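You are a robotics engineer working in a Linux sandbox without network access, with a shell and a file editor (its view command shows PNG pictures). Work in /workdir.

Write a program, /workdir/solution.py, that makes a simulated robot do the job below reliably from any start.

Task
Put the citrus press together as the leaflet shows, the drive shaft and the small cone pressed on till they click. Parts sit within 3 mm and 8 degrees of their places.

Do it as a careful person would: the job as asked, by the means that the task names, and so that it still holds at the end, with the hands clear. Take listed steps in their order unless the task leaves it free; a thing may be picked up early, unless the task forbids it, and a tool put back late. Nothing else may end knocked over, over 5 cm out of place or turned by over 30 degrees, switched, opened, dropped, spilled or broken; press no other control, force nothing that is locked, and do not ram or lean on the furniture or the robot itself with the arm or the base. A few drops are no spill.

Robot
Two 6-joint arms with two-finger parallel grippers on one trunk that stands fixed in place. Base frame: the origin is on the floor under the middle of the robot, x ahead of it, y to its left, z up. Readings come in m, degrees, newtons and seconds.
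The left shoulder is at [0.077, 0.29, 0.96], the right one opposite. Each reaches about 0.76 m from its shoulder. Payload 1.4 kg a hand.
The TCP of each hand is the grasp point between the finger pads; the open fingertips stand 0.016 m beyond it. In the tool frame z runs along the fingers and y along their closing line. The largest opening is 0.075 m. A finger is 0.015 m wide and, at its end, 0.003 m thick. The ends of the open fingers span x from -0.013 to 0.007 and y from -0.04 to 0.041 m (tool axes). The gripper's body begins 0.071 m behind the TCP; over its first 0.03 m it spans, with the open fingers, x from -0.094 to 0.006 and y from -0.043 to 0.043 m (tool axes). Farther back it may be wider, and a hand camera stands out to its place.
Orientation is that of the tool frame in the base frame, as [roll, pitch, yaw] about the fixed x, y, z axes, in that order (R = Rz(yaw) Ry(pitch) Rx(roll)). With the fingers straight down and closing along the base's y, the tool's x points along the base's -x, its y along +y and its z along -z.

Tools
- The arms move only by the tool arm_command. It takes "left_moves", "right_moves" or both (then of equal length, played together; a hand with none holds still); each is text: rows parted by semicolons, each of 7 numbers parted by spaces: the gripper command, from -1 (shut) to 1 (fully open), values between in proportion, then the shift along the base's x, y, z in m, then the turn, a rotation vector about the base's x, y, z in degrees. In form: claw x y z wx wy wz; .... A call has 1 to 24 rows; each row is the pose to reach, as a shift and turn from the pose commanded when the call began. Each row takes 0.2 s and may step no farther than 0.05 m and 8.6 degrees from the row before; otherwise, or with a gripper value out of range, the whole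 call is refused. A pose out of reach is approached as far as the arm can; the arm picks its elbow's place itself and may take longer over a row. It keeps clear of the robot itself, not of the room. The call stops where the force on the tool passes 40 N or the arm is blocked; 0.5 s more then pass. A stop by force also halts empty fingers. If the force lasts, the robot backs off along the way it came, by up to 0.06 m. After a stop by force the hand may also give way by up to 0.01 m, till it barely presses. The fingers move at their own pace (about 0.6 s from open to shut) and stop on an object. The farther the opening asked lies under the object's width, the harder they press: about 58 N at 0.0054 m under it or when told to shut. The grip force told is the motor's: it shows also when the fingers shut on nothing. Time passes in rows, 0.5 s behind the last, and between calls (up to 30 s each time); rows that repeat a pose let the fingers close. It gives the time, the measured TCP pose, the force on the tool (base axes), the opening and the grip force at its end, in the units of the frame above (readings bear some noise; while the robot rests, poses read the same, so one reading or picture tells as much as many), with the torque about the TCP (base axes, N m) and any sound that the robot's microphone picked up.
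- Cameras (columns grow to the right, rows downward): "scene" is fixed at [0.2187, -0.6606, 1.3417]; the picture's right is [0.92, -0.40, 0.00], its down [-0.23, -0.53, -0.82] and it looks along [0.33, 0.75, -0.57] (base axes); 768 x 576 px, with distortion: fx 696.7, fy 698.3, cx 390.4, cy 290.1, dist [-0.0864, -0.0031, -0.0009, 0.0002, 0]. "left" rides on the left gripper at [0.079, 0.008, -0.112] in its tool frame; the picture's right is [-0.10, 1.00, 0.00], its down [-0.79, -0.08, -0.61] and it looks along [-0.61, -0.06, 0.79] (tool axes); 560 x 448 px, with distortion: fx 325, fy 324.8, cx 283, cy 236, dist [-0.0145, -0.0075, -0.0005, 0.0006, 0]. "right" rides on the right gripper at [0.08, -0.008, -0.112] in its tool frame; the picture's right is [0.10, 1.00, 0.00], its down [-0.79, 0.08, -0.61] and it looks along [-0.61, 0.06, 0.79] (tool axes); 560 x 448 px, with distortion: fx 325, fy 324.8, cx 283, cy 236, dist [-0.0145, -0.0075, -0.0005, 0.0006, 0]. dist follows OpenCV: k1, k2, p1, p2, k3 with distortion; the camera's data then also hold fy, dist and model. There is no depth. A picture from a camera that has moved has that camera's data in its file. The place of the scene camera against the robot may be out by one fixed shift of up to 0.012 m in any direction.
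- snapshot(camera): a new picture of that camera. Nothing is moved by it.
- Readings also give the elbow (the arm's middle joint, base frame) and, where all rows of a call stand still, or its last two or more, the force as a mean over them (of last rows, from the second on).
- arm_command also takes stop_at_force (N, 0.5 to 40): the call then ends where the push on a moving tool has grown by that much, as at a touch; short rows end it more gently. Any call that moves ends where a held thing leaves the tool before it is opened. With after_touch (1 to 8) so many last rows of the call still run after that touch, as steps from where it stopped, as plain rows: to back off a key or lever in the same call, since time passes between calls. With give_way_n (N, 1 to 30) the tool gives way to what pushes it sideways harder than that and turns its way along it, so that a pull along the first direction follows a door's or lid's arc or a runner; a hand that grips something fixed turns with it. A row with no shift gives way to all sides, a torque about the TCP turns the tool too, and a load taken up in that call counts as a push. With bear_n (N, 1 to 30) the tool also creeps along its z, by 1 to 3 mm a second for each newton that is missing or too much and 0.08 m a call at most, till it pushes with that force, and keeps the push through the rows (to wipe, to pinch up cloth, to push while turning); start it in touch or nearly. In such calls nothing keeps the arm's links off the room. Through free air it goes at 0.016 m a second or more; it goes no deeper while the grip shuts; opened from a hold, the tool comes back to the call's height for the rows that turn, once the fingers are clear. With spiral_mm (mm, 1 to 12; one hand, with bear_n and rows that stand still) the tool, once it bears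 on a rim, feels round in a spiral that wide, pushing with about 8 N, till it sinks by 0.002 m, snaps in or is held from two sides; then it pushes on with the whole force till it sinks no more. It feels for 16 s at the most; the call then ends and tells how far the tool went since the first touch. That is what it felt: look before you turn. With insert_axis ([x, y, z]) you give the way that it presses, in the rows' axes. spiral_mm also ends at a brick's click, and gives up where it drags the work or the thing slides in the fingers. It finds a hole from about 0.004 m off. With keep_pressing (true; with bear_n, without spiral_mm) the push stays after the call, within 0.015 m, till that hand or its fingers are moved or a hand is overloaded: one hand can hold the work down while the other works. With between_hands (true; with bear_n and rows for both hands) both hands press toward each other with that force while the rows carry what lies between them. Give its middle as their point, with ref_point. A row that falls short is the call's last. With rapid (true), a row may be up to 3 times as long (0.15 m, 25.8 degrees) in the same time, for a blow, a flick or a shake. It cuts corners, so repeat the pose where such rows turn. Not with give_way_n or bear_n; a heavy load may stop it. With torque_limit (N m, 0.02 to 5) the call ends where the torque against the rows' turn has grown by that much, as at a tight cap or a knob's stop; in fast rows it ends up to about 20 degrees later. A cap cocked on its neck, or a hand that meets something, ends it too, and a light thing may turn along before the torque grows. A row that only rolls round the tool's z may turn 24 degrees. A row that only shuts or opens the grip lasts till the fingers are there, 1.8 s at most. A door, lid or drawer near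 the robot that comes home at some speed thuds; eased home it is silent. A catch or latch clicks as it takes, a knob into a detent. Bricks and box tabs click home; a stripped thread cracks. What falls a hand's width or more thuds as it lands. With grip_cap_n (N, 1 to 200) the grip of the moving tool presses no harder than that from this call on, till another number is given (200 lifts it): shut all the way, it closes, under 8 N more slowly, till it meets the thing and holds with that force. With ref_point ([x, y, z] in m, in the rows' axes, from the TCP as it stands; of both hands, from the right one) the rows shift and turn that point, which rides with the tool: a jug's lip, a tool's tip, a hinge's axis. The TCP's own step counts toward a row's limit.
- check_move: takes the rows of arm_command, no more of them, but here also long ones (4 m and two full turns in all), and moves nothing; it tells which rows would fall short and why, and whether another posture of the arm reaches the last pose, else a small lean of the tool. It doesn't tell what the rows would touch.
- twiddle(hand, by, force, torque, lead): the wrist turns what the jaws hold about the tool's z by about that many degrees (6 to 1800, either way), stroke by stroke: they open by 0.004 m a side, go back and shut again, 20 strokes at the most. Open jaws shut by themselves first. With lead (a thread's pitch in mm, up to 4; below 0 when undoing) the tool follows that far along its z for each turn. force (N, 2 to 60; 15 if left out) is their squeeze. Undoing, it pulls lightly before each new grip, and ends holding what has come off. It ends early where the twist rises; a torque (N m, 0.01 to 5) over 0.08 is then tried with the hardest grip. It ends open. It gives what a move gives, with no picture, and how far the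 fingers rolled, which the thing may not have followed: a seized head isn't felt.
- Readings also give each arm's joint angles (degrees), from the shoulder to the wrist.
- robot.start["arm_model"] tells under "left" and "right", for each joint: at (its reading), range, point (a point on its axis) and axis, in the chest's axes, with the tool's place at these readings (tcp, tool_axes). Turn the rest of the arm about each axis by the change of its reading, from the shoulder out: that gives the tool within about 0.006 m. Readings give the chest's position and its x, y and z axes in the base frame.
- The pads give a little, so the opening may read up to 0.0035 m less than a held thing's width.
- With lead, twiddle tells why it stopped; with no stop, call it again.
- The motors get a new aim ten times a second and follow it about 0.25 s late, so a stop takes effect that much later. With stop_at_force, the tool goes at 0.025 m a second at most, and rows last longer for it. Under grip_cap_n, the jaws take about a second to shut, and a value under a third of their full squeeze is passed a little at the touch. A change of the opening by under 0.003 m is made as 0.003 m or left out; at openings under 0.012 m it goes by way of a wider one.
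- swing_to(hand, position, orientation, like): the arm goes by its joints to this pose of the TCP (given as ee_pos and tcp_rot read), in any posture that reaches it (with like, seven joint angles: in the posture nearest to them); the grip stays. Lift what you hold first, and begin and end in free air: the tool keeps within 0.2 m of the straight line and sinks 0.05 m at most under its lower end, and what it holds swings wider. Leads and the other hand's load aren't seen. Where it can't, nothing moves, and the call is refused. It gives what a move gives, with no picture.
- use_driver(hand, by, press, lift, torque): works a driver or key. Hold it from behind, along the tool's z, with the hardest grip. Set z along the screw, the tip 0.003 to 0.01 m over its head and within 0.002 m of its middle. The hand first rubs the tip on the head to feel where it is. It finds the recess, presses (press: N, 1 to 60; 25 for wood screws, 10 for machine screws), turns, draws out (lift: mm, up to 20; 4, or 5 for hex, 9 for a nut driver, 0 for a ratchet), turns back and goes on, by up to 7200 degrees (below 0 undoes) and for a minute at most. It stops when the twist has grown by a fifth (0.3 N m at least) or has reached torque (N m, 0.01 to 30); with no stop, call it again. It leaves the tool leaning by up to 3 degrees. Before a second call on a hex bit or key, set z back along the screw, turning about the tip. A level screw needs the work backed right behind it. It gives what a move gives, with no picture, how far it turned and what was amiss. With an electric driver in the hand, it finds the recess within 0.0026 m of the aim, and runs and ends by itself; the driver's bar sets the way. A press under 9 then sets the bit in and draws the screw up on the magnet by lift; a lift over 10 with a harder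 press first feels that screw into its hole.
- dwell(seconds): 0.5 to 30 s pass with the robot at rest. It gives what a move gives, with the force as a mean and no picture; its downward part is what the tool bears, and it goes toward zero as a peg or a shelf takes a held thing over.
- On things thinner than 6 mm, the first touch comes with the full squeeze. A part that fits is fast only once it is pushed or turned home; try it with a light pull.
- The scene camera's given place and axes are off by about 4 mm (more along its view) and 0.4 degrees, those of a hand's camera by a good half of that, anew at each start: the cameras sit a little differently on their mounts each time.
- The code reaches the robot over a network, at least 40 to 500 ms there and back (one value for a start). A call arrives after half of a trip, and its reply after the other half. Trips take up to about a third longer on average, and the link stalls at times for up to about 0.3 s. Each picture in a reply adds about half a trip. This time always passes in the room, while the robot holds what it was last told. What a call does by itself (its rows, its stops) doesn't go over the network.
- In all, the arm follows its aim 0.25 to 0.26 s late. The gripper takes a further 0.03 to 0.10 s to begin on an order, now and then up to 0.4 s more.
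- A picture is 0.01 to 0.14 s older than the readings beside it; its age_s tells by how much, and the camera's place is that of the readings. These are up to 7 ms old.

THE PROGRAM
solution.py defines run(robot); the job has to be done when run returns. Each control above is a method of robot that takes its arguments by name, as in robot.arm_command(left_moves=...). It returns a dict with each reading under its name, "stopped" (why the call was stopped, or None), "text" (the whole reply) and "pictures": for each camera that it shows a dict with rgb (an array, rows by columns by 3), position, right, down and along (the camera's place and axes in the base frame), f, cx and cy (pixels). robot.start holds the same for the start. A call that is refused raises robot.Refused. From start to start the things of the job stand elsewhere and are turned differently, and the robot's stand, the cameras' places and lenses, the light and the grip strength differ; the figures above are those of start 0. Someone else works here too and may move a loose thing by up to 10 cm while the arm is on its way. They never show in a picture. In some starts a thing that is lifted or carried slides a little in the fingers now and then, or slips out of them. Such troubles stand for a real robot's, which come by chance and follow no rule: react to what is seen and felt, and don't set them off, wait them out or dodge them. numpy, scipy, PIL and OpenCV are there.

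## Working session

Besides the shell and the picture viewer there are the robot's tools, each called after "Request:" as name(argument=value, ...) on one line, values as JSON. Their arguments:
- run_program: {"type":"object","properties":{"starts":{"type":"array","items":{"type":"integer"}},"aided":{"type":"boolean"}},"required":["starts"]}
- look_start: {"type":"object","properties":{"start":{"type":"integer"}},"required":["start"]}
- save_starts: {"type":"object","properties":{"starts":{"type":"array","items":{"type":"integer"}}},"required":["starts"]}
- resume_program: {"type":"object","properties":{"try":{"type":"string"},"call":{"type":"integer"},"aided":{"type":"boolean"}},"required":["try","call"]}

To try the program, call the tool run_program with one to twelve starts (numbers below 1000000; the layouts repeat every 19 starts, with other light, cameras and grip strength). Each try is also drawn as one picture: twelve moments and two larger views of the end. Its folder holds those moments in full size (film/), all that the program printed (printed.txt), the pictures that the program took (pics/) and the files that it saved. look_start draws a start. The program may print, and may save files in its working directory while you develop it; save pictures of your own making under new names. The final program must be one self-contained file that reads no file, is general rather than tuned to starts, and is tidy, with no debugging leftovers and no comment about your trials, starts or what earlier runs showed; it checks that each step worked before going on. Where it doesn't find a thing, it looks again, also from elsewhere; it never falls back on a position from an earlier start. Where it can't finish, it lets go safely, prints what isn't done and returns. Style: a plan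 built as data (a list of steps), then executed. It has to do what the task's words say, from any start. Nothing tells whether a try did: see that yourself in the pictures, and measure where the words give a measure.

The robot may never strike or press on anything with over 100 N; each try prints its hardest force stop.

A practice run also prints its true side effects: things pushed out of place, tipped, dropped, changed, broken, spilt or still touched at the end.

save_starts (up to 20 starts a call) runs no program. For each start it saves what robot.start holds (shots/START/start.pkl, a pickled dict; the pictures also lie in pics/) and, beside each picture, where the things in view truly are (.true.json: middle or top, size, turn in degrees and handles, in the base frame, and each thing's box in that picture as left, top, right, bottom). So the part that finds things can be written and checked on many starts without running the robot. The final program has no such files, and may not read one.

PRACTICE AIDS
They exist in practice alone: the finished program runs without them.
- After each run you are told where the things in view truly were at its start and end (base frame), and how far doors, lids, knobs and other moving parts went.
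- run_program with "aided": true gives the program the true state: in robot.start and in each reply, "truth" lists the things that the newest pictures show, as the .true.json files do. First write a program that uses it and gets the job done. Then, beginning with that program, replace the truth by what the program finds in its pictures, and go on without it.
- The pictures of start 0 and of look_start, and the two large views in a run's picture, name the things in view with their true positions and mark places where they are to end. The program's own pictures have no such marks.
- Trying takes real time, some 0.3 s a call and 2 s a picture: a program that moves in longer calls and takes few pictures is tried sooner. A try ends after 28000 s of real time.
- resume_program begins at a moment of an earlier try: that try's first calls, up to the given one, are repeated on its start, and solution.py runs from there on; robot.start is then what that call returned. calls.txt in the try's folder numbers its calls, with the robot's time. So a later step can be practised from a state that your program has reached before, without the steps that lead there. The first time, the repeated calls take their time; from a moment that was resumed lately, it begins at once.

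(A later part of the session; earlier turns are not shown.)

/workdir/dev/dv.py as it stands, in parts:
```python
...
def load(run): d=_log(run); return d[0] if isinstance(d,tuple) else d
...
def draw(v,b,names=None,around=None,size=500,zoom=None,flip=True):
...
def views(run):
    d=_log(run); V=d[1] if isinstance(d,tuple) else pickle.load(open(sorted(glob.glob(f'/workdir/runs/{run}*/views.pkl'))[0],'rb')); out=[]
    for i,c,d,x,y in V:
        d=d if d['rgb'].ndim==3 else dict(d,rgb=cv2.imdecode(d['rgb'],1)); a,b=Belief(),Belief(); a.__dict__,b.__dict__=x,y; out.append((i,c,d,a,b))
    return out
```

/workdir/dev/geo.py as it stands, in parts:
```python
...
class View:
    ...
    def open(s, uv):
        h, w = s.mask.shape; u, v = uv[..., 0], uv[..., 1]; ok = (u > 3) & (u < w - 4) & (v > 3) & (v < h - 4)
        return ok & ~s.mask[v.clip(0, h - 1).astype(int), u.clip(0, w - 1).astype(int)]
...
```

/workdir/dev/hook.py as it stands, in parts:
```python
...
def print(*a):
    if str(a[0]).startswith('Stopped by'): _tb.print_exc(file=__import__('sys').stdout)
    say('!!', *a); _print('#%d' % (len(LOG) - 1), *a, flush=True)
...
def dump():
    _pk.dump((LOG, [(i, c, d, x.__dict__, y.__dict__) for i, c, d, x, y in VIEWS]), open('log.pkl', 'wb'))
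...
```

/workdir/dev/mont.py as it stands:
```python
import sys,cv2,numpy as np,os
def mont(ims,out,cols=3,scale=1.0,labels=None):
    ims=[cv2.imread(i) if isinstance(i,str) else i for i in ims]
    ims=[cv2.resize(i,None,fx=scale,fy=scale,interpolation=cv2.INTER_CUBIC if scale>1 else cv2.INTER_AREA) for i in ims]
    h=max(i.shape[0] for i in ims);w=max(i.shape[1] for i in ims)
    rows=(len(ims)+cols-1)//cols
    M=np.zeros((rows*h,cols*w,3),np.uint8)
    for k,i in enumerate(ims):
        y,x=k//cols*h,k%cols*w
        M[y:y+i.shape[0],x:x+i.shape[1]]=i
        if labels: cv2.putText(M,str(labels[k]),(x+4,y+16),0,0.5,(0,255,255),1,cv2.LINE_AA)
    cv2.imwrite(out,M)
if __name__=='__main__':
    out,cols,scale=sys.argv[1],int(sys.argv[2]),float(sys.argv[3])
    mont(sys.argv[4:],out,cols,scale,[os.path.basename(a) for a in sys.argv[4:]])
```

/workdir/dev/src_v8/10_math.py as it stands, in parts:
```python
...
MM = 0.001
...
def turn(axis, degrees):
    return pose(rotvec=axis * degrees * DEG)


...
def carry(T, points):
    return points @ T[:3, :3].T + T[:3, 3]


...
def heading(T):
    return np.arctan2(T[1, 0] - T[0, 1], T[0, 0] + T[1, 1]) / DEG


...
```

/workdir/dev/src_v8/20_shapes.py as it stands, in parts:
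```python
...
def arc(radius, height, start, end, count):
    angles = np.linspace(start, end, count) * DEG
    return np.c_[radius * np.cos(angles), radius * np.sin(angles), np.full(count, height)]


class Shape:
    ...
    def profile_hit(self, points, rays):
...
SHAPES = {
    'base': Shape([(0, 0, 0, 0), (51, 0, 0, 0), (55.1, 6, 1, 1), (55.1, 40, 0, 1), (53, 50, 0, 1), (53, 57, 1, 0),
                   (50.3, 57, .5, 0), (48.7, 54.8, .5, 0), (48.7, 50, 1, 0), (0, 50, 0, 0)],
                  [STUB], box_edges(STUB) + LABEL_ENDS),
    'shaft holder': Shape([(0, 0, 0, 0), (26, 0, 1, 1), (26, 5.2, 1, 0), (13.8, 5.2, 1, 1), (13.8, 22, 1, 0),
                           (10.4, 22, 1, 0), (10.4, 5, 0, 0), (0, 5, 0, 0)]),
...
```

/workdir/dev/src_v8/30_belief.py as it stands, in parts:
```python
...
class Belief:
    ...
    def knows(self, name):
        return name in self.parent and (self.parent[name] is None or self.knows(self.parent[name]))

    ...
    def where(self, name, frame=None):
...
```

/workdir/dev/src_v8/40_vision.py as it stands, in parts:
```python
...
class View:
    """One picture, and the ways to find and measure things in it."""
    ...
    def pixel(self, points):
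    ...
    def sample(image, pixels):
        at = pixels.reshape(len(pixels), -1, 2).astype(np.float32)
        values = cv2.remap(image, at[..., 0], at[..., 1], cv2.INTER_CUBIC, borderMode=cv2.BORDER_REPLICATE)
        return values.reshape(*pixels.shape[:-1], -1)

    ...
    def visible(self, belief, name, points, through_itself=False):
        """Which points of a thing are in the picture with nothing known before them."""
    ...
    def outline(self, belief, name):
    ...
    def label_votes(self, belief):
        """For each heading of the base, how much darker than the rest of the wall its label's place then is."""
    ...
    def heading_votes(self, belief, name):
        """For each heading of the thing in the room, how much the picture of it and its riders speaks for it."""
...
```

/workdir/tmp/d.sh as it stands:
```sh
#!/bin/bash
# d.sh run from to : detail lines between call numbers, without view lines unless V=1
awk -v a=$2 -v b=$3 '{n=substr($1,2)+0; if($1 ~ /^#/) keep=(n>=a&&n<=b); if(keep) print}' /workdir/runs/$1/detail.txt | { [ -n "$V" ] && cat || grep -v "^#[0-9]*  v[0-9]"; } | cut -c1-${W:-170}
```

```bash
cd /workdir/dev; python - <<'E'
from dv import *
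for run,a,b in (('020_start83',163,167),('020_start86',366,370),('020_start88',151,155),('019_start84',200,204),('019_start84',434,438)):
    L=load(run); print(run)
    for i in range(a,b):
        n,kw,o=L[i]
        if n!='arm_command': print(' ',i,n); continue
        h='left' if 'left_moves' in kw else 'right'
        print(' ',i,h,len(kw[h+'_moves'].split(';')),o[h+'_ee_pos'],o[h+'_grip_width'],o[h+'_gripper_force'],o.get('heard'),(o.get('stopped') or '')[:60])
E
W=170 ../tmp/d.sh 020_start88 140 185 | grep -v thread
```

```text
020_start83
  163 snapshot
  164 left 2 [0.4321, -0.0144, 0.9381] 0.0361 58.8 None 
  165 left 2 [0.4338, -0.0128, 0.939] 0.0 40.3 None stopped in row 2 (left hand): the held thing left the tool; 
  166 left 2 [0.4334, -0.0131, 0.9414] 0.0 39.4 None 
020_start86
  366 right 2 [0.4362, -0.2254, 0.8289] 0.0367 0.0 None 
  367 right 6 [0.4367, -0.2252, 0.829] 0.0204 59.0 None 
  368 right 6 [0.4338, -0.2261, 0.8707] 0.0 45.3 None stopped in row 6 (right hand): the held thing left the tool;
  369 right 2 [0.4333, -0.226, 0.8708] 0.0 45.5 None 
020_start88
  151 left 2 [0.457, 0.0955, 0.7837] 0.0526 0.0 None 
  152 left 6 [0.4565, 0.0953, 0.7837] 0.0364 51.8 None 
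  153 left 6 [0.4544, 0.0961, 0.8217] 0.0 40.0 None stopped in row 6 (left hand): the held thing left the tool; 
  154 left 2 [0.4537, 0.0969, 0.8215] 0.0 40.3 None 
019_start84
  200 right 2 [0.4712, -0.2254, 0.7579] 0.0414 0.1 None 
  201 right 6 [0.4719, -0.2253, 0.7578] 0.0254 56.9 None 
  202 right 6 [0.4692, -0.2253, 0.7975] 0.0 28.9 None stopped in row 6 (right hand): the held thing left the tool;
  203 right 2 [0.4683, -0.2263, 0.7971] 0.0 28.2 None 
019_start84
  434 right 6 [0.3301, -0.2185, 0.8745] 0.0205 57.5 None 
  435 snapshot
  436 right 9 [0.3403, -0.2151, 0.9312] 0.0 41.8 None stopped in row 4 (right hand): the held thing left the tool;
  437 right 2 [0.3399, -0.2153, 0.9315] 0.0 41.4 None 
#141   press 4 F [0.19, -0.78, 4.41] moved [-1.3  1.5 -2.9  0.2  0.6  0.1]
#142   home [1.5 0.7 0.4]
#144 PICK jug left cost 3.0 yaw -120 lean 29 stop None
#153 l {} F [0.2, 0.0, -0.7] w 0.0 40.0 ['stopped in row 6 (left hand): the held thing left the tool; the commanded pose is now the measured one']
#153 !! jug: stopped in row 6 (left hand): the held thing left the tool; the commanded pose is now the measured one
#156   refit jug 0.13
#156 !! jug: it slipped out of the fingers
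#160   search l jug (None, array([448.3,  92.8, 740.1]))
#160 PICK jug left cost 5.6 yaw -124 lean 36 stop None
#162   RESPIN jug 49.9
#162   refit jug 1.24
#162 !! jug: it is not where it was
#164 PICK jug left cost 3.0 yaw -88 lean 36 stop None
#175    in hand [19.6  0.3 37.8] lean 35.9 w 35.8 f 51.7
#179    in hand [19.7  0.2 37.7] lean 36.1 w 35.8 f 52.3
```

```bash
cd /workdir/dev; cat > ../tmp/lv.py <<'E'
import sys; sys.path.insert(0,'/workdir/dev')
from dv import *
np.set_printoptions(precision=0, suppress=True, linewidth=250)
run,true,hi=sys.argv[1],int(sys.argv[2]),int(sys.argv[3]); ims=[];lab=[]
q=(true//5+np.arange(4)*18)%72
for i,c,d,x,y in views(run):
    if i>hi or not y.knows('base') or y.parent.get('jug')=='base': continue
    v=View(c,d); l=v.label_votes(y); w=v.heading_votes(y,'base')
    if np.ptp(w[q])>1:
        print(i,c[0],'belief %.0f'%heading(y.where('base')),'label',l[q],'edges',(w-l)[q])
        if len(ims)<12: ims.append(draw(v,y,['base'],around='base',size=320)); lab.append('#%d %s'%(i,c[0]))
mont(ims,'/workdir/tmp/a.png',4,1,lab)
E
python ../tmp/lv.py 020_start93 0 175; python ../tmp/lv.py 018_start74 0 60
```

```text
0 l belief 32 label [  0.   0. -24. -26.] edges [4. 4. 3. 2.]
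3 l belief 33 label [  0.  -2. -26. -20.] edges [10. 10.  8. 10.]
6 r belief 0 label [ -0.  -2.   0. -20.] edges [14. 10. 10.  9.]
26 r belief 1 label [-2.  0.  0. -4.] edges [16. 14. 14. 15.]
29 r belief 1 label [-6.  0.  0. -2.] edges [13. 13. 13. 15.]
32 r belief 91 label [-6.  0.  0. -2.] edges [13. 13. 13. 15.]
34 r belief 91 label [-5.  0.  0. -2.] edges [13. 13. 13. 15.]
35 r belief 91 label [-5.  0.  0. -2.] edges [13. 13. 13. 15.]
53 r belief 91 label [  8. -24.   0.   0.] edges [8. 2. 3. 3.]
56 r belief 0 label [ 6. -8.  0.  0.] edges [ 5. -2.  0.  0.]
60 r belief 0 label [ 10. -24.   0.   0.] edges [7. 1. 3. 3.]
82 l belief 0 label [ 0. -2.  0. -8.] edges [-0.  2. -0. -0.]
140 l belief 0 label [  0.   0.  -6. -14.] edges [29. 29. 33. 27.]
0 l belief 172 label [  0.   0. -26. -26.] edges [5. 5. 6. 5.]
0 r belief 95 label [  3.   0.   0. -26.] edges [8. 6. 6. 5.]
3 l belief 1 label [  0.  -2. -26. -20.] edges [9. 9. 7. 8.]
6 r belief -0 label [ -2.  -2.   0. -20.] edges [13. 10. 10.  9.]
25 r belief -0 label [-4.  0.  0. -4.] edges [13. 11. 11. 13.]
29 r belief -0 label [-5.  0.  0. -2.] edges [12. 12. 12. 13.]
32 r belief 91 label [-6.  0.  0. -2.] edges [12. 12. 12. 12.]
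34 r belief 91 label [-7.  0.  0. -2.] edges [13. 13. 13. 14.]
35 r belief 91 label [-7.  0.  0. -2.] edges [13. 13. 13. 14.]
```

View /workdir/tmp/a.png

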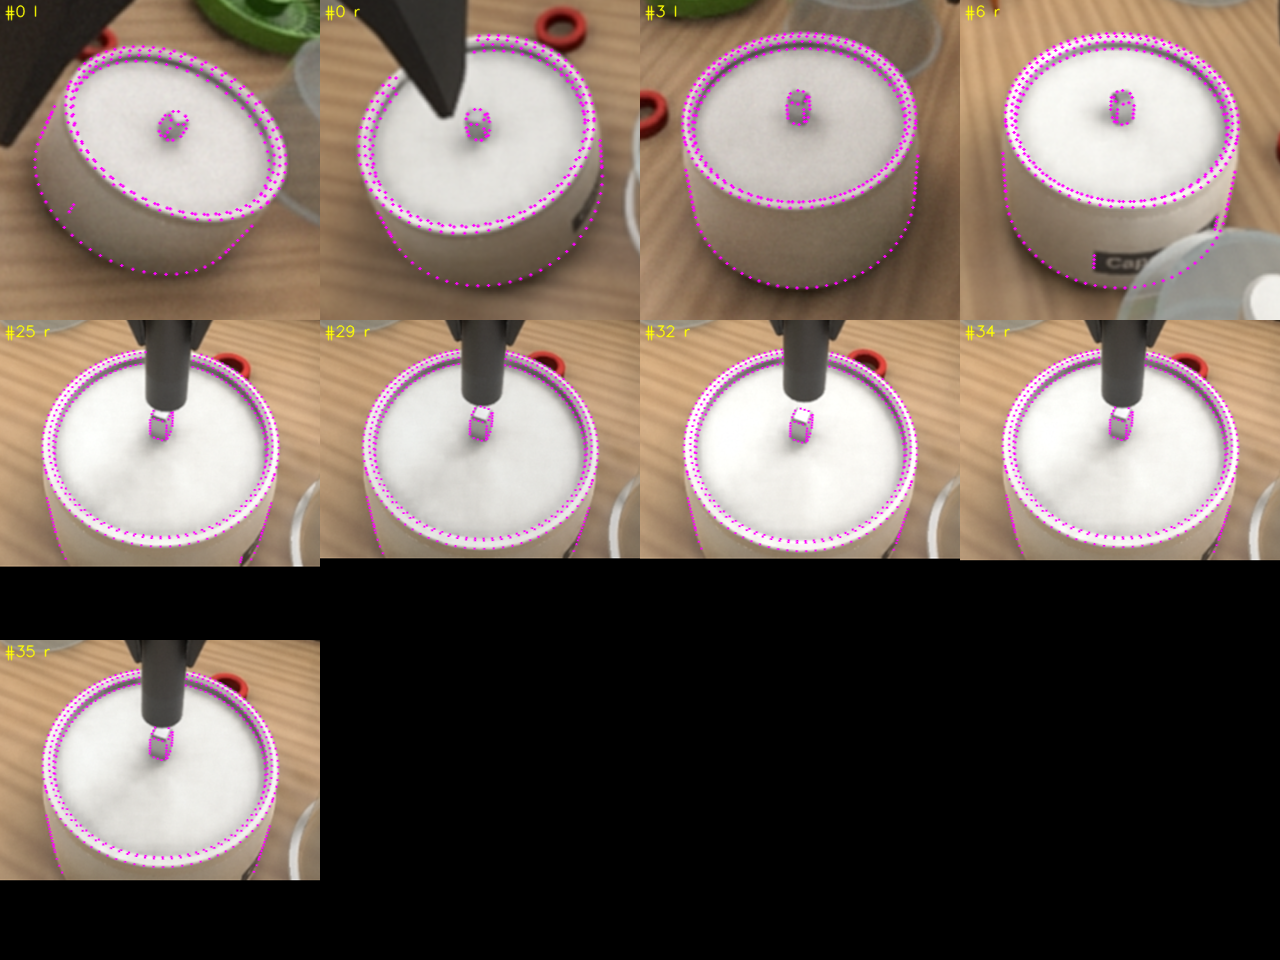

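```bash
cd /workdir/dev; cat > ../tmp/lv2.py <<'E'
import sys,os; sys.path.insert(0,'/workdir/dev')
from dv import *
from multiprocessing import Pool
HS=(9,11,13,17.5,18.5,20,23,26,27.5,28.5,33,36)
def one(run):
    V=views(run); true=[heading(y.where('base')) for i,c,d,x,y in V if y.parent.get('jug')=='base' and y.knows('base')]
    if not true or run=='019_start86': return run,[]
    out=[]
    for i,c,d,x,y in V:
        if not y.knows('base') or y.parent.get('jug') in('base','left','right'): continue
        v=View(c,d); o=v.outline(y,'base')
        if o is None: continue
        back=turn(Z,true[0]-heading(y.where('base')))
        rows=[carry(back,arc(55.6,h,0,360,73)[:-1])*MM for h in HS]
        px=v.pixel(carry(y.where('base',v.lens),np.array(rows)))
        seen=np.array([v.visible(y,'base',r) for r in rows])
        eye=y.where(v.lens,'base')[:3,3]; e=eye-rows[6]; e/=np.linalg.norm(e,axis=1)[:,None]; n=rows[6]*(1,1,0); n/=np.linalg.norm(n,axis=1)[:,None]
        glass=np.zeros(72,bool)
        for m in ('dust cover','jug','yoghurt dome'):
            if y.knows(m):
                T=y.where('base',m); glass|=SHAPES[m].profile_hit(carry(T,rows[6]),carry(T,rows[6]+e)-carry(T,rows[6]))
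        out.append((i,c,v.sample(v.tone,px)[...,2],seen,(e*n).sum(1),np.linalg.norm(px[1]-px[-1],axis=1),glass))
    return run,out
if __name__=='__main__':
    runs=[os.path.basename(p) for p in sorted(glob.glob('/workdir/runs/01[789]_*')+glob.glob('/workdir/runs/020_*'))]
    with Pool(2) as p: pickle.dump(p.map(one,runs,1),open('/workdir/tmp/lv2.pkl','wb'))
E
time OMP_NUM_THREADS=1 python -W ignore ../tmp/lv2.py
cat > ../tmp/lv3.py <<'E'
import pickle,numpy as np
np.set_printoptions(precision=2, suppress=True, linewidth=250)
R=pickle.load(open('/workdir/tmp/lv2.pkl','rb')); HS=(9,11,13,17.5,18.5,20,23,26,27.5,28.5,33,36); ix=HS.index
lab=np.zeros(72,bool); lab[49:60]=True; out=np.ones(72,bool); out[46:63]=False
A=[];B=[]
for run,vs in R:
    for i,c,light,seen,cos,span,glass in vs:
        ok=seen.all(0)&(span>6); d=light[[1,-1]].min(0)-light
        A+=[np.r_[d[:,k],cos[k],span[k],glass[k]] for k in np.nonzero(ok&lab)[0]]; B+=[np.r_[d[:,k],cos[k],span[k],glass[k]] for k in np.nonzero(ok&out)[0]]
A=np.array(A);B=np.array(B); print(len(A),len(B)); print('rows',HS)
for q in (10,50): print('label q%d'%q,np.percentile(A[:,:12],q,axis=0))
for q in (50,95,99): print('wall q%d'%q,np.percentile(B[:,:12],q,axis=0))
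for name,f in (('old',lambda D:D[:,[5,7]].mean(1)),('max4',lambda D:D[:,[4,5,7,8]].max(1)),('mean edge',lambda D:D[:,[4,8]].mean(1)),('max2',lambda D:D[:,[5,7]].max(1))):
    print(name)
    for t,sel in (('cos<.2',lambda D:(D[:,12]<.2)&(D[:,14]==0)),('.2-.35',lambda D:(D[:,12]>=.2)&(D[:,12]<.35)&(D[:,14]==0)),('>.35',lambda D:(D[:,12]>=.35)&(D[:,14]==0)),('glass',lambda D:D[:,14]==1)):
        a,b=f(A[sel(A)]),f(B[sel(B)]); print('  ',t,len(a),len(b),'label q5/25/50',np.percentile(a,(5,25,50)),'wall q75/95/99',np.percentile(b,(75,95,99)))
E
python ../tmp/lv3.py
```

```text
3178 6889
rows (9, 11, 13, 17.5, 18.5, 20, 23, 26, 27.5, 28.5, 33, 36)
label q10 [-0.03  0.   -0.05 -0.1  -0.12 -0.14 -0.21 -0.26 -0.28 -0.29 -0.34 -0.38]
label q50 [ 0.03  0.   -0.01  0.31  0.39  0.42  0.22  0.22  0.33  0.37 -0.17 -0.25]
wall q50 [ 0.03  0.   -0.02 -0.06 -0.07 -0.08 -0.1  -0.12 -0.13 -0.14 -0.17 -0.19]
wall q95 [ 0.09  0.    0.01  0.01  0.01 -0.   -0.01 -0.02 -0.03 -0.03 -0.04 -0.02]
wall q99 [0.12 0.   0.04 0.06 0.06 0.06 0.06 0.07 0.07 0.07 0.04 0.  ]
old
   cos<.2 1261 2632 label q5/25/50 [-0.34 -0.2  -0.02] wall q75/95/99 [-0.05  0.01  0.07]
   .2-.35 522 886 label q5/25/50 [0.28 0.36 0.41] wall q75/95/99 [-0.08 -0.05 -0.01]
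   >.35 1302 3202 label q5/25/50 [0.31 0.38 0.43] wall q75/95/99 [-0.09 -0.05  0.01]
   glass 93 169 label q5/25/50 [-0.52 -0.15  0.07] wall q75/95/99 [-0.03  0.02  0.09]
max4
   cos<.2 1261 2632 label q5/25/50 [-0.25 -0.1   0.05] wall q75/95/99 [-0.02  0.05  0.24]
   .2-.35 522 886 label q5/25/50 [0.32 0.41 0.51] wall q75/95/99 [-0.05 -0.02  0.02]
   >.35 1302 3202 label q5/25/50 [0.42 0.59 0.71] wall q75/95/99 [-0.05 -0.02  0.06]
   glass 93 169 label q5/25/50 [-0.17 -0.01  0.11] wall q75/95/99 [-0.    0.07  0.12]
mean edge
   cos<.2 1261 2632 label q5/25/50 [-0.32 -0.2  -0.03] wall q75/95/99 [-0.05  0.    0.06]
   .2-.35 522 886 label q5/25/50 [0.26 0.35 0.43] wall q75/95/99 [-0.08 -0.05 -0.02]
   >.35 1302 3202 label q5/25/50 [0.35 0.46 0.56] wall q75/95/99 [-0.09 -0.06 -0.02]
   glass 93 169 label q5/25/50 [-0.42 -0.11  0.09] wall q75/95/99 [-0.03  0.01  0.09]
max2
   cos<.2 1261 2632 label q5/25/50 [-0.3  -0.13  0.02] wall q75/95/99 [-0.03  0.03  0.18]
   .2-.35 522 886 label q5/25/50 [0.31 0.4  0.5 ] wall q75/95/99 [-0.06 -0.02  0.02]
   >.35 1302 3202 label q5/25/50 [0.4  0.54 0.66] wall q75/95/99 [-0.06 -0.03  0.06]
   glass 93 169 label q5/25/50 [-0.4  -0.04  0.1 ] wall q75/95/99 [-0.01  0.07  0.11]
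real	0m26.135s
user	0m48.895s
sys	0m1.799s
```

```bash
cd /workdir && grep -n "def label_votes" -A48 dev/src/40_vision.py && cat tmp/lv3.py && cat tmp/lv.py && cat tmp/sv0.py
```

```text
247:    def label_votes(self, belief):
248-        """For each heading of the base, how much darker than the rest of the wall its label's place then is."""
249-        back = turn(Z, -heading(belief.where('base')))
250-        rows = [carry(back, arc(55.6, height, 0, 360, 360 // HEADING_STEP + 1)[:-1]) * MM for height in (11, 20, 26, 36)]
251-        pixels = self.pixel(carry(belief.where('base', self.lens), np.array(rows)))
252-        seen = np.all([self.visible(belief, 'base', row) for row in rows], axis=0)
253-        seen &= np.linalg.norm(pixels[0] - pixels[3], axis=1) > 6
254-        light = self.sample(self.tone, pixels)[..., 2]
255-        dark = seen * ((light[[0, 3]].min(0) - light[1:3].mean(0)) / 0.1 - 1).clip(-1, 1)
256-        return 2 * sum(np.roll(dark, behind // HEADING_STEP) for behind in range(60, 121, HEADING_STEP))
257-
258-    def spin_scores(self, belief, name, angles, colour=None, spots=None):
259-        """How well a thing's straight edges, and any coloured spots, fit the picture when it is turned by each angle."""
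260-        guess, scores = belief.copy(), np.zeros(len(angles))
261-        for k, angle in enumerate(angles):
262-            guess.local[name] = belief.local[name] @ turn(Z, angle)
263-            outline = self.outline(guess, name)
264-            if outline and outline.on_line.any():
265-                edges = self.edginess(outline.pixels[outline.on_line], outline.normals[outline.on_line]) - 0.3
266-                share, count = self.colour_share(guess, name, colour, spots * MM, False) if colour else (0, 0)
267-                scores[k] = edges.sum() + ((share - 0.4) * count / len(spots) * len(edges) / 2 if count else 0)
268-        return scores
269-
270-    def heading_votes(self, belief, name):
271-        """For each heading of the thing in the room, how much the picture of it and its riders speaks for it."""
272-        angles = np.arange(0, HEADINGS[name][0], HEADING_STEP) - heading(belief.where(name))
273-        votes = self.label_votes(belief) if name == 'base' else np.zeros(len(angles))
274-        for member, (period, *marks) in HEADINGS.items():
275-            if name in (member, belief.parent.get(member)):
276-                votes += np.resize(self.spin_scores(belief, member, angles[:period // HEADING_STEP], *marks), len(votes))
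277-        return votes
278-
279-    def candidates(self, belief, name, level):
280-        """Places on the table over which, at a level, the picture shows the thing's colours and circles."""
281-        into = inverse(belief.where(self.lens))
282-
283-        def plan_view(image, height):
284-            pixels = self.pixel(carry(into, GRID + (level + height) * Z))
285-            return self.sample(image, pixels) * self.framed(pixels)[..., None].astype(np.float32)
286-
287-        shape = SHAPES[name]
288-        steps = np.arange(-int(shape.radius / CELL) - 2, int(shape.radius / CELL) + 3) * CELL
289-        dx, dy = np.meshgrid(steps, steps, indexing='ij')
290-        radius, angle = np.hypot(dx, dy), np.arctan2(dy, dx)
291-        colour_score = circle_score = 0
292-        for colour, inner, outer, height in SLICES[name]:
293-            disc = (radius >= inner * MM) & (radius <= outer * MM)
294-            colour_score += cv2.filter2D(self.likeness(plan_view(self.tone, height * MM), colour), -1, disc / disc.sum())
295-        for (r, z), weight in zip(shape.profile, shape.circle_weight):
import pickle,numpy as np
np.set_printoptions(precision=2, suppress=True, linewidth=250)
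R=pickle.load(open('/workdir/tmp/lv2.pkl','rb')); HS=(9,11,13,17.5,18.5,20,23,26,27.5,28.5,33,36); ix=HS.index
lab=np.zeros(72,bool); lab[49:60]=True; out=np.ones(72,bool); out[46:63]=False
A=[];B=[]
for run,vs in R:
    for i,c,light,seen,cos,span,glass in vs:
        ok=seen.all(0)&(span>6); d=light[[1,-1]].min(0)-light
        A+=[np.r_[d[:,k],cos[k],span[k],glass[k]] for k in np.nonzero(ok&lab)[0]]; B+=[np.r_[d[:,k],cos[k],span[k],glass[k]] for k in np.nonzero(ok&out)[0]]
A=np.array(A);B=np.array(B); print(len(A),len(B)); print('rows',HS)
for q in (10,50): print('label q%d'%q,np.percentile(A[:,:12],q,axis=0))
for q in (50,95,99): print('wall q%d'%q,np.percentile(B[:,:12],q,axis=0))
for name,f in (('old',lambda D:D[:,[5,7]].mean(1)),('max4',lambda D:D[:,[4,5,7,8]].max(1)),('mean edge',lambda D:D[:,[4,8]].mean(1)),('max2',lambda D:D[:,[5,7]].max(1))):
    print(name)
    for t,sel in (('cos<.2',lambda D:(D[:,12]<.2)&(D[:,14]==0)),('.2-.35',lambda D:(D[:,12]>=.2)&(D[:,12]<.35)&(D[:,14]==0)),('>.35',lambda D:(D[:,12]>=.35)&(D[:,14]==0)),('glass',lambda D:D[:,14]==1)):
        a,b=f(A[sel(A)]),f(B[sel(B)]); print('  ',t,len(a),len(b),'label q5/25/50',np.percentile(a,(5,25,50)),'wall q75/95/99',np.percentile(b,(75,95,99)))
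import sys; sys.path.insert(0,'/workdir/dev')
from dv import *
np.set_printoptions(precision=0, suppress=True, linewidth=250)
run,true,hi=sys.argv[1],int(sys.argv[2]),int(sys.argv[3]); ims=[];lab=[]
q=(true//5+np.arange(4)*18)%72
for i,c,d,x,y in views(run):
    if i>hi or not y.knows('base') or y.parent.get('jug')=='base': continue
    v=View(c,d); l=v.label_votes(y); w=v.heading_votes(y,'base')
    if np.ptp(w[q])>1:
        print(i,c[0],'belief %.0f'%heading(y.where('base')),'label',l[q],'edges',(w-l)[q])
        if len(ims)<12: ims.append(draw(v,y,['base'],around='base',size=320)); lab.append('#%d %s'%(i,c[0]))
mont(ims,'/workdir/tmp/a.png',4,1,lab)
import sys; sys.path.insert(0,'/workdir/dev')
from dv import *
class Fake:
    Refused=Exception
for run in sys.argv[1:]:
    L=load(run); V=views(run); f=Fake(); f.start=L[0][2]; job=Job(f); t=time.time()
    k=0
    for i,c,d,x,y in V:
        if i>6: break
        for n,kw,o in L[k+1:i+1]:
            if 'left_ee_pos' in o and n!='snapshot':
                for h in SIDE: job.rig.belief.follow(h,read_pose(o,h),o[h+'_grip_width'])
        k=i; job.observe(View(c,d))
    b=job.rig.belief
    print(run,'%.0fs'%(time.time()-t),'lead %.0f'%job.rig.lead('base'),' '.join('%s(%d,%d|%d%s)'%(short(n),*b.where(n)[:2,3]*1000,job.sightings[n],' h%.0f'%heading(b.where(n)) if n in HEADINGS else '') for n in b.things()),job.missing())
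# align on a logged case
for run,at in (('019_start83',140),('019_start83',135),('019_start79',175),('018_start71',344)):
    for i,c,d,x,y in views(run):
        if i==at:
            r=Rig.__new__(Rig); r.belief=y; h=heading(y.where('jug')); r.align(View(c,d),'jug'); print(run,at,'%.1f -> %.1f'%(h,heading(r.belief.where('jug'))))
```

```bash
cd /workdir && cat dev/src/40_vision.py
```

```text
# ---------------------------------------------------------------- pictures

# Log ratios red/green and green/blue with their spreads, then the range of log brightness against the table's.
COLOURS = {
    'wood': (0.21, 0.29, 0.07, 0.09, -9, 9),
    'red': (1.0, 0.13, 0.3, 0.22, -9, 9),
    'orange': (0.55, 0.62, 0.17, 0.22, -9, 9),
    'yellow': (0.2, 1.3, 0.14, 0.4, -9, 9),
    'green': (-0.36, 0.8, 0.22, 0.35, -9, 9),
    'white': (0.01, 0.03, 0.07, 0.09, 0.1, 9),
    'glass': (0.05, 0.08, 0.07, 0.09, -0.6, 0.45),
    'dark': (0.07, 0.08, 0.14, 0.16, -9, -0.35),
}
# Level slices through each thing that show its colour: colour, inner and outer radius, height.
SLICES = {
    'base': [('white', 8, 45, 51)],
    'shaft holder': [('white', 15, 25, 5)],
    'drive shaft': [('dark', 0, 6, 30), ('dark', 0, 6, 55), ('dark', 0, 4, 78)],
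    'seal ring': [('red', 10.5, 14, 8)],
    'jug': [('glass', 0, 44, 20)],
    'strainer': [('green', 40, 49, 12), ('green', 12, 40, 4)],
    'wiper': [('orange', 7, 11, 24)],
    'small cone': [('green', 0, 18, 12)],
    'large cone': [('yellow', 0, 25, 12)],
    'dust cover': [('glass', 0, 44, 40), ('white', 0, 8, 88)],
    'yoghurt dome': [('glass', 0, 85, 25), ('white', 0, 9, 80)],
}
# Things that aren't round: the turn after which they look the same, and coloured spots that tell their heading.
HEADINGS = {
    'base': (360, None, None),
    'drive shaft': (90, 'dark', arc(7, 90.6, 45, 315, 4)),
    'jug': (360, 'green', np.array([(x, y, 42.3) for x in (54, 61, 68) for y in (-4.5, 0, 4.5)])),
    'wiper': (90, 'orange', np.r_[arc(20, 24.4, 0, 270, 4), arc(25, 24.4, 0, 270, 4), arc(34, 15.4, 0, 270, 4)]),
}
# How much of its outline a thing usually shows where it is.
SHARPNESS = {'base': .7, 'strainer': .68, 'large cone': .7, 'seal ring': .66, 'small cone': .66, 'wiper': .54,
             'shaft holder': .68, 'drive shaft': .6, 'jug': .42, 'dust cover': .48, 'yoghurt dome': .42,
             'left': .8, 'right': .8}
LOOKALIKE = {'jug': 'dust cover', 'dust cover': 'jug'}
TRACKED, FOUND = 0.6, 0.75
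HEADING_STEP = 5
ROUND_RING = 29.7 * MM      # the opening under which the fingers squash the ring
CELL = 2 * MM
GRID = np.stack(np.meshgrid(np.arange(0.1, 0.8, CELL), np.arange(-0.42, 0.42, CELL), [TABLE], indexing='ij'), -1)[:, :, 0]
FIT_NOISE = variance(0.12, 0.12, 0.12, 0.3)
LYING_LOOSE = variance(7, 0.2, 0.1, 8)


@dataclass
class Outline:
    """The visible edge points of a thing in a picture."""
    pixels: np.ndarray
    normals: np.ndarray
    weights: np.ndarray
    on_line: np.ndarray
    flow: np.ndarray        # how each pixel moves with the thing's pose

    def slopes(self):
        return np.einsum('ni,nij->nj', self.normals, self.flow)


class View:
    """One picture, and the ways to find and measure things in it."""

    def __init__(self, camera, picture):
        self.camera, self.lens, self.data = camera, camera + ' lens', picture
        rgb = picture['rgb'].astype(np.float32)
        self.image = cv2.GaussianBlur(rgb, (0, 0), 0.6)
        soft = cv2.GaussianBlur(rgb, (0, 0), 1.0)
        self.gx, self.gy = cv2.Sobel(soft, -1, 1, 0, scale=0.125), cv2.Sobel(soft, -1, 0, 1, scale=0.125)
        logs = np.log(self.image + 8)
        self.tone = np.dstack([logs[..., 0] - logs[..., 1], logs[..., 1] - logs[..., 2], logs.mean(2)])
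        wood = self.likeness(self.tone, 'wood') > 0.7
        self.tone[..., 2] -= np.median(self.tone[..., 2][wood]) if wood.sum() > 2000 else 4.8

    @staticmethod
    def likeness(tone, colour):
        a, b, spread_a, spread_b, darkest, brightest = COLOURS[colour]
        gap = ((tone[..., 0] - a) / spread_a) ** 2 + ((tone[..., 1] - b) / spread_b) ** 2
        gap += ((tone[..., 2] - tone[..., 2].clip(darkest, brightest)) / 0.12) ** 2
        return 1 / (1 + (gap / 2) ** 2)

    def pixel(self, points):
        depth = np.maximum(points[..., 2], 1e-3)
        x, y = points[..., 0] / depth, points[..., 1] / depth
        k1, k2, p1, p2 = self.data['dist'][:4]
        r2 = np.minimum(x * x + y * y, 2)
        gain = 1 + k1 * r2 + k2 * r2 * r2
        return np.stack([self.data['f'] * (x * gain + 2 * p1 * x * y + p2 * (r2 + 2 * x * x)) + self.data['cx'],
                         self.data['fy'] * (y * gain + p1 * (r2 + 2 * y * y) + 2 * p2 * x * y) + self.data['cy']], -1)

    @staticmethod
    def sample(image, pixels):
        at = pixels.reshape(len(pixels), -1, 2).astype(np.float32)
        values = cv2.remap(image, at[..., 0], at[..., 1], cv2.INTER_CUBIC, borderMode=cv2.BORDER_REPLICATE)
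        return values.reshape(*pixels.shape[:-1], -1)

    def framed(self, pixels):
        return ((pixels > 3) & (pixels < np.array(self.image.shape[1::-1]) - 4)).all(-1)

    def visible(self, belief, name, points, through_itself=False):
        """Which points of a thing are in the picture with nothing known before them."""
        lens, T = belief.where(self.lens), belief.where(name)
        points = carry(T, points)
        seen = self.framed(self.pixel(carry(inverse(lens), points)))
        for owner, shape, frame in belief.bodies():
            own_camera = owner == self.camera and shape is CAMERA
            if seen.any() and not own_camera and not (through_itself and owner == name):
                into = inverse(frame)
                seen[seen] = ~shape.hides(carry(into, points[seen]), carry(into, lens[:3, 3]))
        return seen

    def outline(self, belief, name):
        T = belief.where(name, self.lens)
        spacing = 4 * np.linalg.norm(T[:3, 3]) / self.data['f']
        if name in SIDE:
            both = [FINGERS[side].edges(Z, spacing) for side in FINGERS]
            points, along, weights, on_line = (np.concatenate(pair) for pair in zip(*both))
            points[:, 1] += np.repeat(list(FINGERS), len(points) // 2) * belief.opening[name] / 2
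        else:
            points, along, weights, on_line = SHAPES[name].edges(inverse(T)[:3, 3], spacing)
        seen = self.visible(belief, name, points, through_itself=name in SIDE)
        if seen.sum() < 12:
            return None
        points, along = points[seen], along[seen]
        if squashed(belief, name):
            across = belief.local[name][1, :3]
            squash = max(0, 1 - belief.opening[belief.parent[name]] / ROUND_RING)
            points = points - squash * np.outer(points @ across, across)
        pixels = self.pixel(carry(T, points))
        flow = np.stack([(self.pixel(carry(T, points + 1e-5 * e)) - pixels) * 1e5 for e in (X, Y, Z)], 2)
        tangents = np.einsum('nij,nj->ni', flow, along)
        normals = tangents[:, ::-1] * (-1, 1) / (np.linalg.norm(tangents, axis=1)[:, None] + 1e-9)
        return Outline(pixels, normals, weights[seen], on_line[seen],
                       np.concatenate([flow, np.cross(points[:, None], flow)], 2))

    def match(self, outline, window):
        """For each edge point, how far along its normal the picture's edge lies, and how surely."""
        steps = np.arange(-np.ceil(2.5 * window) - 1.5, np.ceil(2.5 * window) + 1.6, 0.5)
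        across = outline.pixels[:, None] + steps[:, None] * outline.normals[:, None]
        tangents = outline.normals[:, None, ::-1] * (1, -1)
        profile = sum(self.sample(self.image, across + k * tangents) for k in (-1, 0, 1)) / 3
        rise = np.linalg.norm(profile[:, 2:] - profile[:, :-2], axis=2)
        a, b, c = rise[:, :-2], rise[:, 1:-1], rise[:, 2:]
        peak = (b > a) & (b >= c)
        places = steps[2:-2] + peak * 0.25 * (a - c) / np.minimum(a - 2 * b + c, -1e-3)
        strength = peak * b * b / (b * b + 36) * np.sqrt(b / (rise.max(1, keepdims=True) + 1e-6))
        strength *= np.exp(-0.5 * (places / window) ** 2)
        total = strength.sum(1)
        return (strength * places).sum(1) / (total + 1e-9), total / (total + 0.15)

    def edginess(self, pixels, normals, reach=0):
        """How clearly the picture has an edge across each normal, for every shift up to reach pixels."""
        steps = np.arange(-reach, reach + 1)
        u, v = np.rint(pixels).astype(int).T
        rows = (v[:, None, None] + steps[:, None]).clip(0, self.image.shape[0] - 1)
        columns = (u[:, None, None] + steps).clip(0, self.image.shape[1] - 1)
        gx, gy, (nx, ny) = self.gx[rows, columns], self.gy[rows, columns], normals.T.astype(np.float32)[..., None, None, None]
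        across, along = ((gx * nx + gy * ny) ** 2).sum(3), ((gx * ny - gy * nx) ** 2).sum(3)
        return across / (across + 4 * along + 16)

    def colour_share(self, belief, name, colour, points, through_itself=True):
        """How much the visible ones of these points have the colour, and how many are visible."""
        points = points[self.visible(belief, name, points, through_itself)]
        if not len(points):
            return 0.0, 0
        tone = self.sample(self.tone, self.pixel(carry(belief.where(name, self.lens), points)))
        return self.likeness(tone, colour).mean(), len(points)

    def told(self, belief, guess, name, outline, gaps, sureness, window):
        """The belief after measuring the gaps between the picture's edges and the outline of the guess."""
        weights = outline.weights * sureness
        weights = weights / (1 + weights.sum() / 50) / (0.55 * window) ** 2
        slopes, noise = outline.slopes(), FIT_NOISE
        if squashed(belief, name):      # its size then tells little of its distance
            sight = np.r_[belief.where(self.lens, name)[:3, 3], 0, 0, 0]
            noise = noise + np.outer(0.05 * sight, 0.05 * sight)
        return belief.told(name, self.lens, guess.where(name, self.lens), slopes.T @ (slopes * weights[:, None]),
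                           slopes.T @ (weights * gaps), noise, rounds=2)

    def refine(self, belief, guess, name, windows):
        """Pulls the outline onto the picture's edges. Gives the new belief and the quality of the fit."""
        for window in windows:
            outline = self.outline(guess, name)
            if outline is None:
                return belief, 0.0
            gaps, sureness = self.match(outline, window)
            guess, surprise = self.told(belief, guess, name, outline, gaps, sureness, window)
        fitting = self.edginess(outline.pixels, outline.normals)[:, 0, 0] * np.exp(-0.5 * (gaps / 0.7) ** 2)
        share = fitting @ outline.weights / (outline.weights.sum() + 2)
        return guess, share / SHARPNESS[name] / (1 + (surprise / 40) ** 2)

    def fit(self, belief, name):
        """Seeks a thing as far round its believed place as the doubt allows. Gives the belief and the quality."""
        outline = self.outline(belief, name)
        if outline is None:
            return belief, None
        doubt = belief.doubt(name, self.lens)
        flow = outline.flow.mean(0)
        spread = flow @ doubt @ flow.T + np.eye(2)
        slopes = outline.slopes() - outline.normals @ flow
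        warps = np.einsum('ni,ij,nj->n', slopes, doubt, slopes)
        warp = np.sqrt(max(warps[group].mean() for group in (outline.on_line, ~outline.on_line) if group.any()))
        windows = [w for w in (4, 3, 2.2, 1.6) if w < 1.5 * warp] + [1.5, 1.2, 0.9, 0.7, 0.7]
        reach = int(min(3 * np.sqrt(spread.diagonal().max()), 60))
        if reach < 5:
            return self.refine(belief, belief, name, windows)
        some = slice(None, None, 1 + len(outline.pixels) // 120)
        score = np.average(self.edginess(outline.pixels[some], outline.normals[some], reach), 0, outline.weights[some])
        score = cv2.GaussianBlur(score, (0, 0), np.clip(warp / 2, 0.3, 2))
        shifts = np.dstack(np.meshgrid(*[np.arange(-reach, reach + 1)] * 2))
        score /= 1 + (np.einsum('rci,ij,rcj->rc', shifts, np.linalg.inv(spread), shifts) / 16) ** 2
        results = []
        for row, column in peaks(score, 3, 3, 0.75):
            gaps = outline.normals @ shifts[row, column]
            guess = self.told(belief, belief, name, outline, gaps, 1.0, 2 + 3 * warp)[0]
            results.append(self.refine(belief, guess, name, windows))
        return max(results, key=lambda result: result[1], default=(belief, 0.0))

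    def colour_fit(self, belief, name):
        """How far a thing has its own colours, with the table's round it, from 0 to 1."""
        shares = [self.colour_share(belief, name, colour, slice_points(*disc)) for colour, *disc in SLICES[name]]
        own = np.mean([share for share, count in shares if count] or [1.0])
        around = arc(SHAPES[name].radius / MM + 7, 0, 0, 350, 36) * MM
        wood, count = self.colour_share(belief, name, 'wood', around, through_itself=False)
        return min(1, own / 0.6) * (1 if belief.parent[name] or count < 6 else min(1, wood / 0.35))

    def shown(self, belief, name):
        """The share of a thing that is in the picture with nothing else before it."""
        return self.visible(belief, name, SHAPES[name].corners, through_itself=True).mean()

    def bare(self, belief, name):
        """How much bare table shows where a thing should be."""
        wood, count = self.colour_share(belief, name, 'wood', slice_points(*SLICES[name][0][1:]))
        return wood * min(1, count / 16)

    def socket_heading(self, belief, name):
        """The heading of the dark square in a thing's underside, from its fourth moment; None if there is none."""
        spots = np.add.outer(*np.outer((1, 1j), np.arange(-11, 11.1, 0.25)))
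        points = np.dstack([spots.real, spots.imag, np.zeros(spots.shape)]) * MM
        green = self.sample(self.image, self.pixel(carry(belief.where(name, self.lens), points)))[..., 1]
        dark = ((np.percentile(green, 60) - green) / (np.percentile(green, 60) - green.min() + 1) * 1.4 - 0.2).clip(0, 1)
        area = dark.sum() / 16
        moment = (dark * (spots - np.average(spots, weights=dark + 1e-9)) ** 4).sum() / 16
        return np.angle(-moment) / 4 / DEG if 60 < area < 160 and abs(moment) > area ** 3 / 150 else None

    def label_votes(self, belief):
        """For each heading of the base, how much darker than the rest of the wall its label's place then is."""
        back = turn(Z, -heading(belief.where('base')))
        rows = [carry(back, arc(55.6, height, 0, 360, 360 // HEADING_STEP + 1)[:-1]) * MM for height in (11, 20, 26, 36)]
        pixels = self.pixel(carry(belief.where('base', self.lens), np.array(rows)))
        seen = np.all([self.visible(belief, 'base', row) for row in rows], axis=0)
        seen &= np.linalg.norm(pixels[0] - pixels[3], axis=1) > 6
        light = self.sample(self.tone, pixels)[..., 2]
        dark = seen * ((light[[0, 3]].min(0) - light[1:3].mean(0)) / 0.1 - 1).clip(-1, 1)
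        return 2 * sum(np.roll(dark, behind // HEADING_STEP) for behind in range(60, 121, HEADING_STEP))

    def spin_scores(self, belief, name, angles, colour=None, spots=None):
        """How well a thing's straight edges, and any coloured spots, fit the picture when it is turned by each angle."""
        guess, scores = belief.copy(), np.zeros(len(angles))
        for k, angle in enumerate(angles):
            guess.local[name] = belief.local[name] @ turn(Z, angle)
            outline = self.outline(guess, name)
            if outline and outline.on_line.any():
                edges = self.edginess(outline.pixels[outline.on_line], outline.normals[outline.on_line]) - 0.3
                share, count = self.colour_share(guess, name, colour, spots * MM, False) if colour else (0, 0)
                scores[k] = edges.sum() + ((share - 0.4) * count / len(spots) * len(edges) / 2 if count else 0)
        return scores

    def heading_votes(self, belief, name):
        """For each heading of the thing in the room, how much the picture of it and its riders speaks for it."""
        angles = np.arange(0, HEADINGS[name][0], HEADING_STEP) - heading(belief.where(name))
        votes = self.label_votes(belief) if name == 'base' else np.zeros(len(angles))
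        for member, (period, *marks) in HEADINGS.items():
            if name in (member, belief.parent.get(member)):
                votes += np.resize(self.spin_scores(belief, member, angles[:period // HEADING_STEP], *marks), len(votes))
        return votes

    def candidates(self, belief, name, level):
        """Places on the table over which, at a level, the picture shows the thing's colours and circles."""
        into = inverse(belief.where(self.lens))

        def plan_view(image, height):
            pixels = self.pixel(carry(into, GRID + (level + height) * Z))
            return self.sample(image, pixels) * self.framed(pixels)[..., None].astype(np.float32)

        shape = SHAPES[name]
        steps = np.arange(-int(shape.radius / CELL) - 2, int(shape.radius / CELL) + 3) * CELL
        dx, dy = np.meshgrid(steps, steps, indexing='ij')
        radius, angle = np.hypot(dx, dy), np.arctan2(dy, dx)
        colour_score = circle_score = 0
        for colour, inner, outer, height in SLICES[name]:
            disc = (radius >= inner * MM) & (radius <= outer * MM)
            colour_score += cv2.filter2D(self.likeness(plan_view(self.tone, height * MM), colour), -1, disc / disc.sum())
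        for (r, z), weight in zip(shape.profile, shape.circle_weight):
            if weight:
                above = plan_view(self.image, z)
                gx, gy = cv2.Sobel(above, -1, 0, 1, scale=0.125), cv2.Sobel(above, -1, 1, 0, scale=0.125)
                norm = (gx * gx + gy * gy).sum(2) + 16
                ring = np.exp(-0.5 * ((radius - r) / CELL) ** 2)
                ring *= weight / shape.circle_weight.sum() / ring.sum()
                circle_score += cv2.filter2D((gx * gx - gy * gy).sum(2) / norm, -1, ring * np.cos(2 * angle))
                circle_score += cv2.filter2D(2 * (gx * gy).sum(2) / norm, -1, ring * np.sin(2 * angle))
        score = colour_score / len(SLICES[name]) * (circle_score + 0.1)
        for other in belief.things():
            if other != name and belief.parent[other] is None:
                apart = np.linalg.norm(GRID[..., :2] - belief.where(other)[:2, 3], axis=2)
                score[apart < SHAPES[other].radius + shape.radius - 12 * MM] = 0
        return [GRID[spot] for spot in peaks(score, 4, 4, 0.4) if score[spot] > 0.03]

    def try_at(self, belief, name, parent, local, cov):
        """Fits a thing that may be near the given pose. Gives the belief and the quality."""
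        trial, mark = belief.copy(), landmark(belief, name)
        trial.put(name, parent, local, cov)
        fitted, quality = self.fit(trial, mark)
        if quality and name in HEADINGS:
            spin = self.heading_votes(fitted, name).argmax() * HEADING_STEP - heading(trial.where(name))
            trial.put(name, parent, local @ turn(Z, spin), cov)
            fitted, quality = self.fit(trial, mark)
        return fitted, quality and quality * self.colour_fit(fitted, mark) * min(1, self.shown(fitted, mark) / 0.55)

    def find(self, belief, name):
        """Seeks a thing anywhere on the table. Gives the belief and the quality."""
        mark = landmark(belief, name)
        places = self.candidates(belief, mark, 0 if mark == name else belief.local[mark][2, 3])
        results = [self.try_at(belief, name, None, pose(place), LYING_LOOSE) for place in places]
        fitted, quality = max(results, key=lambda result: result[1] or 0, default=(belief, 0.0))
        if quality and name in LOOKALIKE and not belief.knows(LOOKALIKE[name]):
            quality *= quality > (self.try_at(belief, LOOKALIKE[name], None, fitted.where(name), LYING_LOOSE)[1] or 0)
        return fitted, quality


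def landmark(belief, name):
    """What a thing is best known by: the strainer covers the base once it is on."""
    return 'strainer' if belief.parent.get('strainer') == name else name


def squashed(belief, name):
    return name == 'seal ring' and belief.parent[name] in SIDE


def slice_points(inner, outer, height):
    return MM * np.vstack([arc(r, height, 0, 330, 12) for r in np.linspace(inner, outer, 3)])


def peaks(score, count, apart, share):
    """The highest local maxima of a map that reach a share of its top, as (row, column)."""
    score = score.astype(np.float32)
    tops = (score >= cv2.dilate(score, np.ones((2 * apart + 1,) * 2))) & (score > share * score.max())
    return sorted(zip(*np.nonzero(tops)), key=lambda spot: -score[spot])[:count]


def read_pose(reading, hand):
    return pose(reading[hand + '_ee_pos'], Rotation.from_euler('xyz', reading[hand + '_tcp_rot'], degrees=True).as_rotvec())


def first_belief(start):
    belief = Belief()
    for camera, picture in start['pictures'].items():
        axes = np.array([picture['right'], picture['down'], picture['along']]).T
        lens = pose(picture['position'], Rotation.from_matrix(axes).as_rotvec())
        if camera in SIDE:
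            tcp = read_pose(start, camera)
            belief.add_arm(camera, tcp, start[camera + '_grip_width'])
            belief.put(camera + ' lens', camera, inverse(tcp) @ lens, variance(2.2, 2.2, 0.2, 0.2))
        else:
            belief.put(camera + ' lens', None, lens, variance(7, 8, 0.4, 0.4))
    return belief
```

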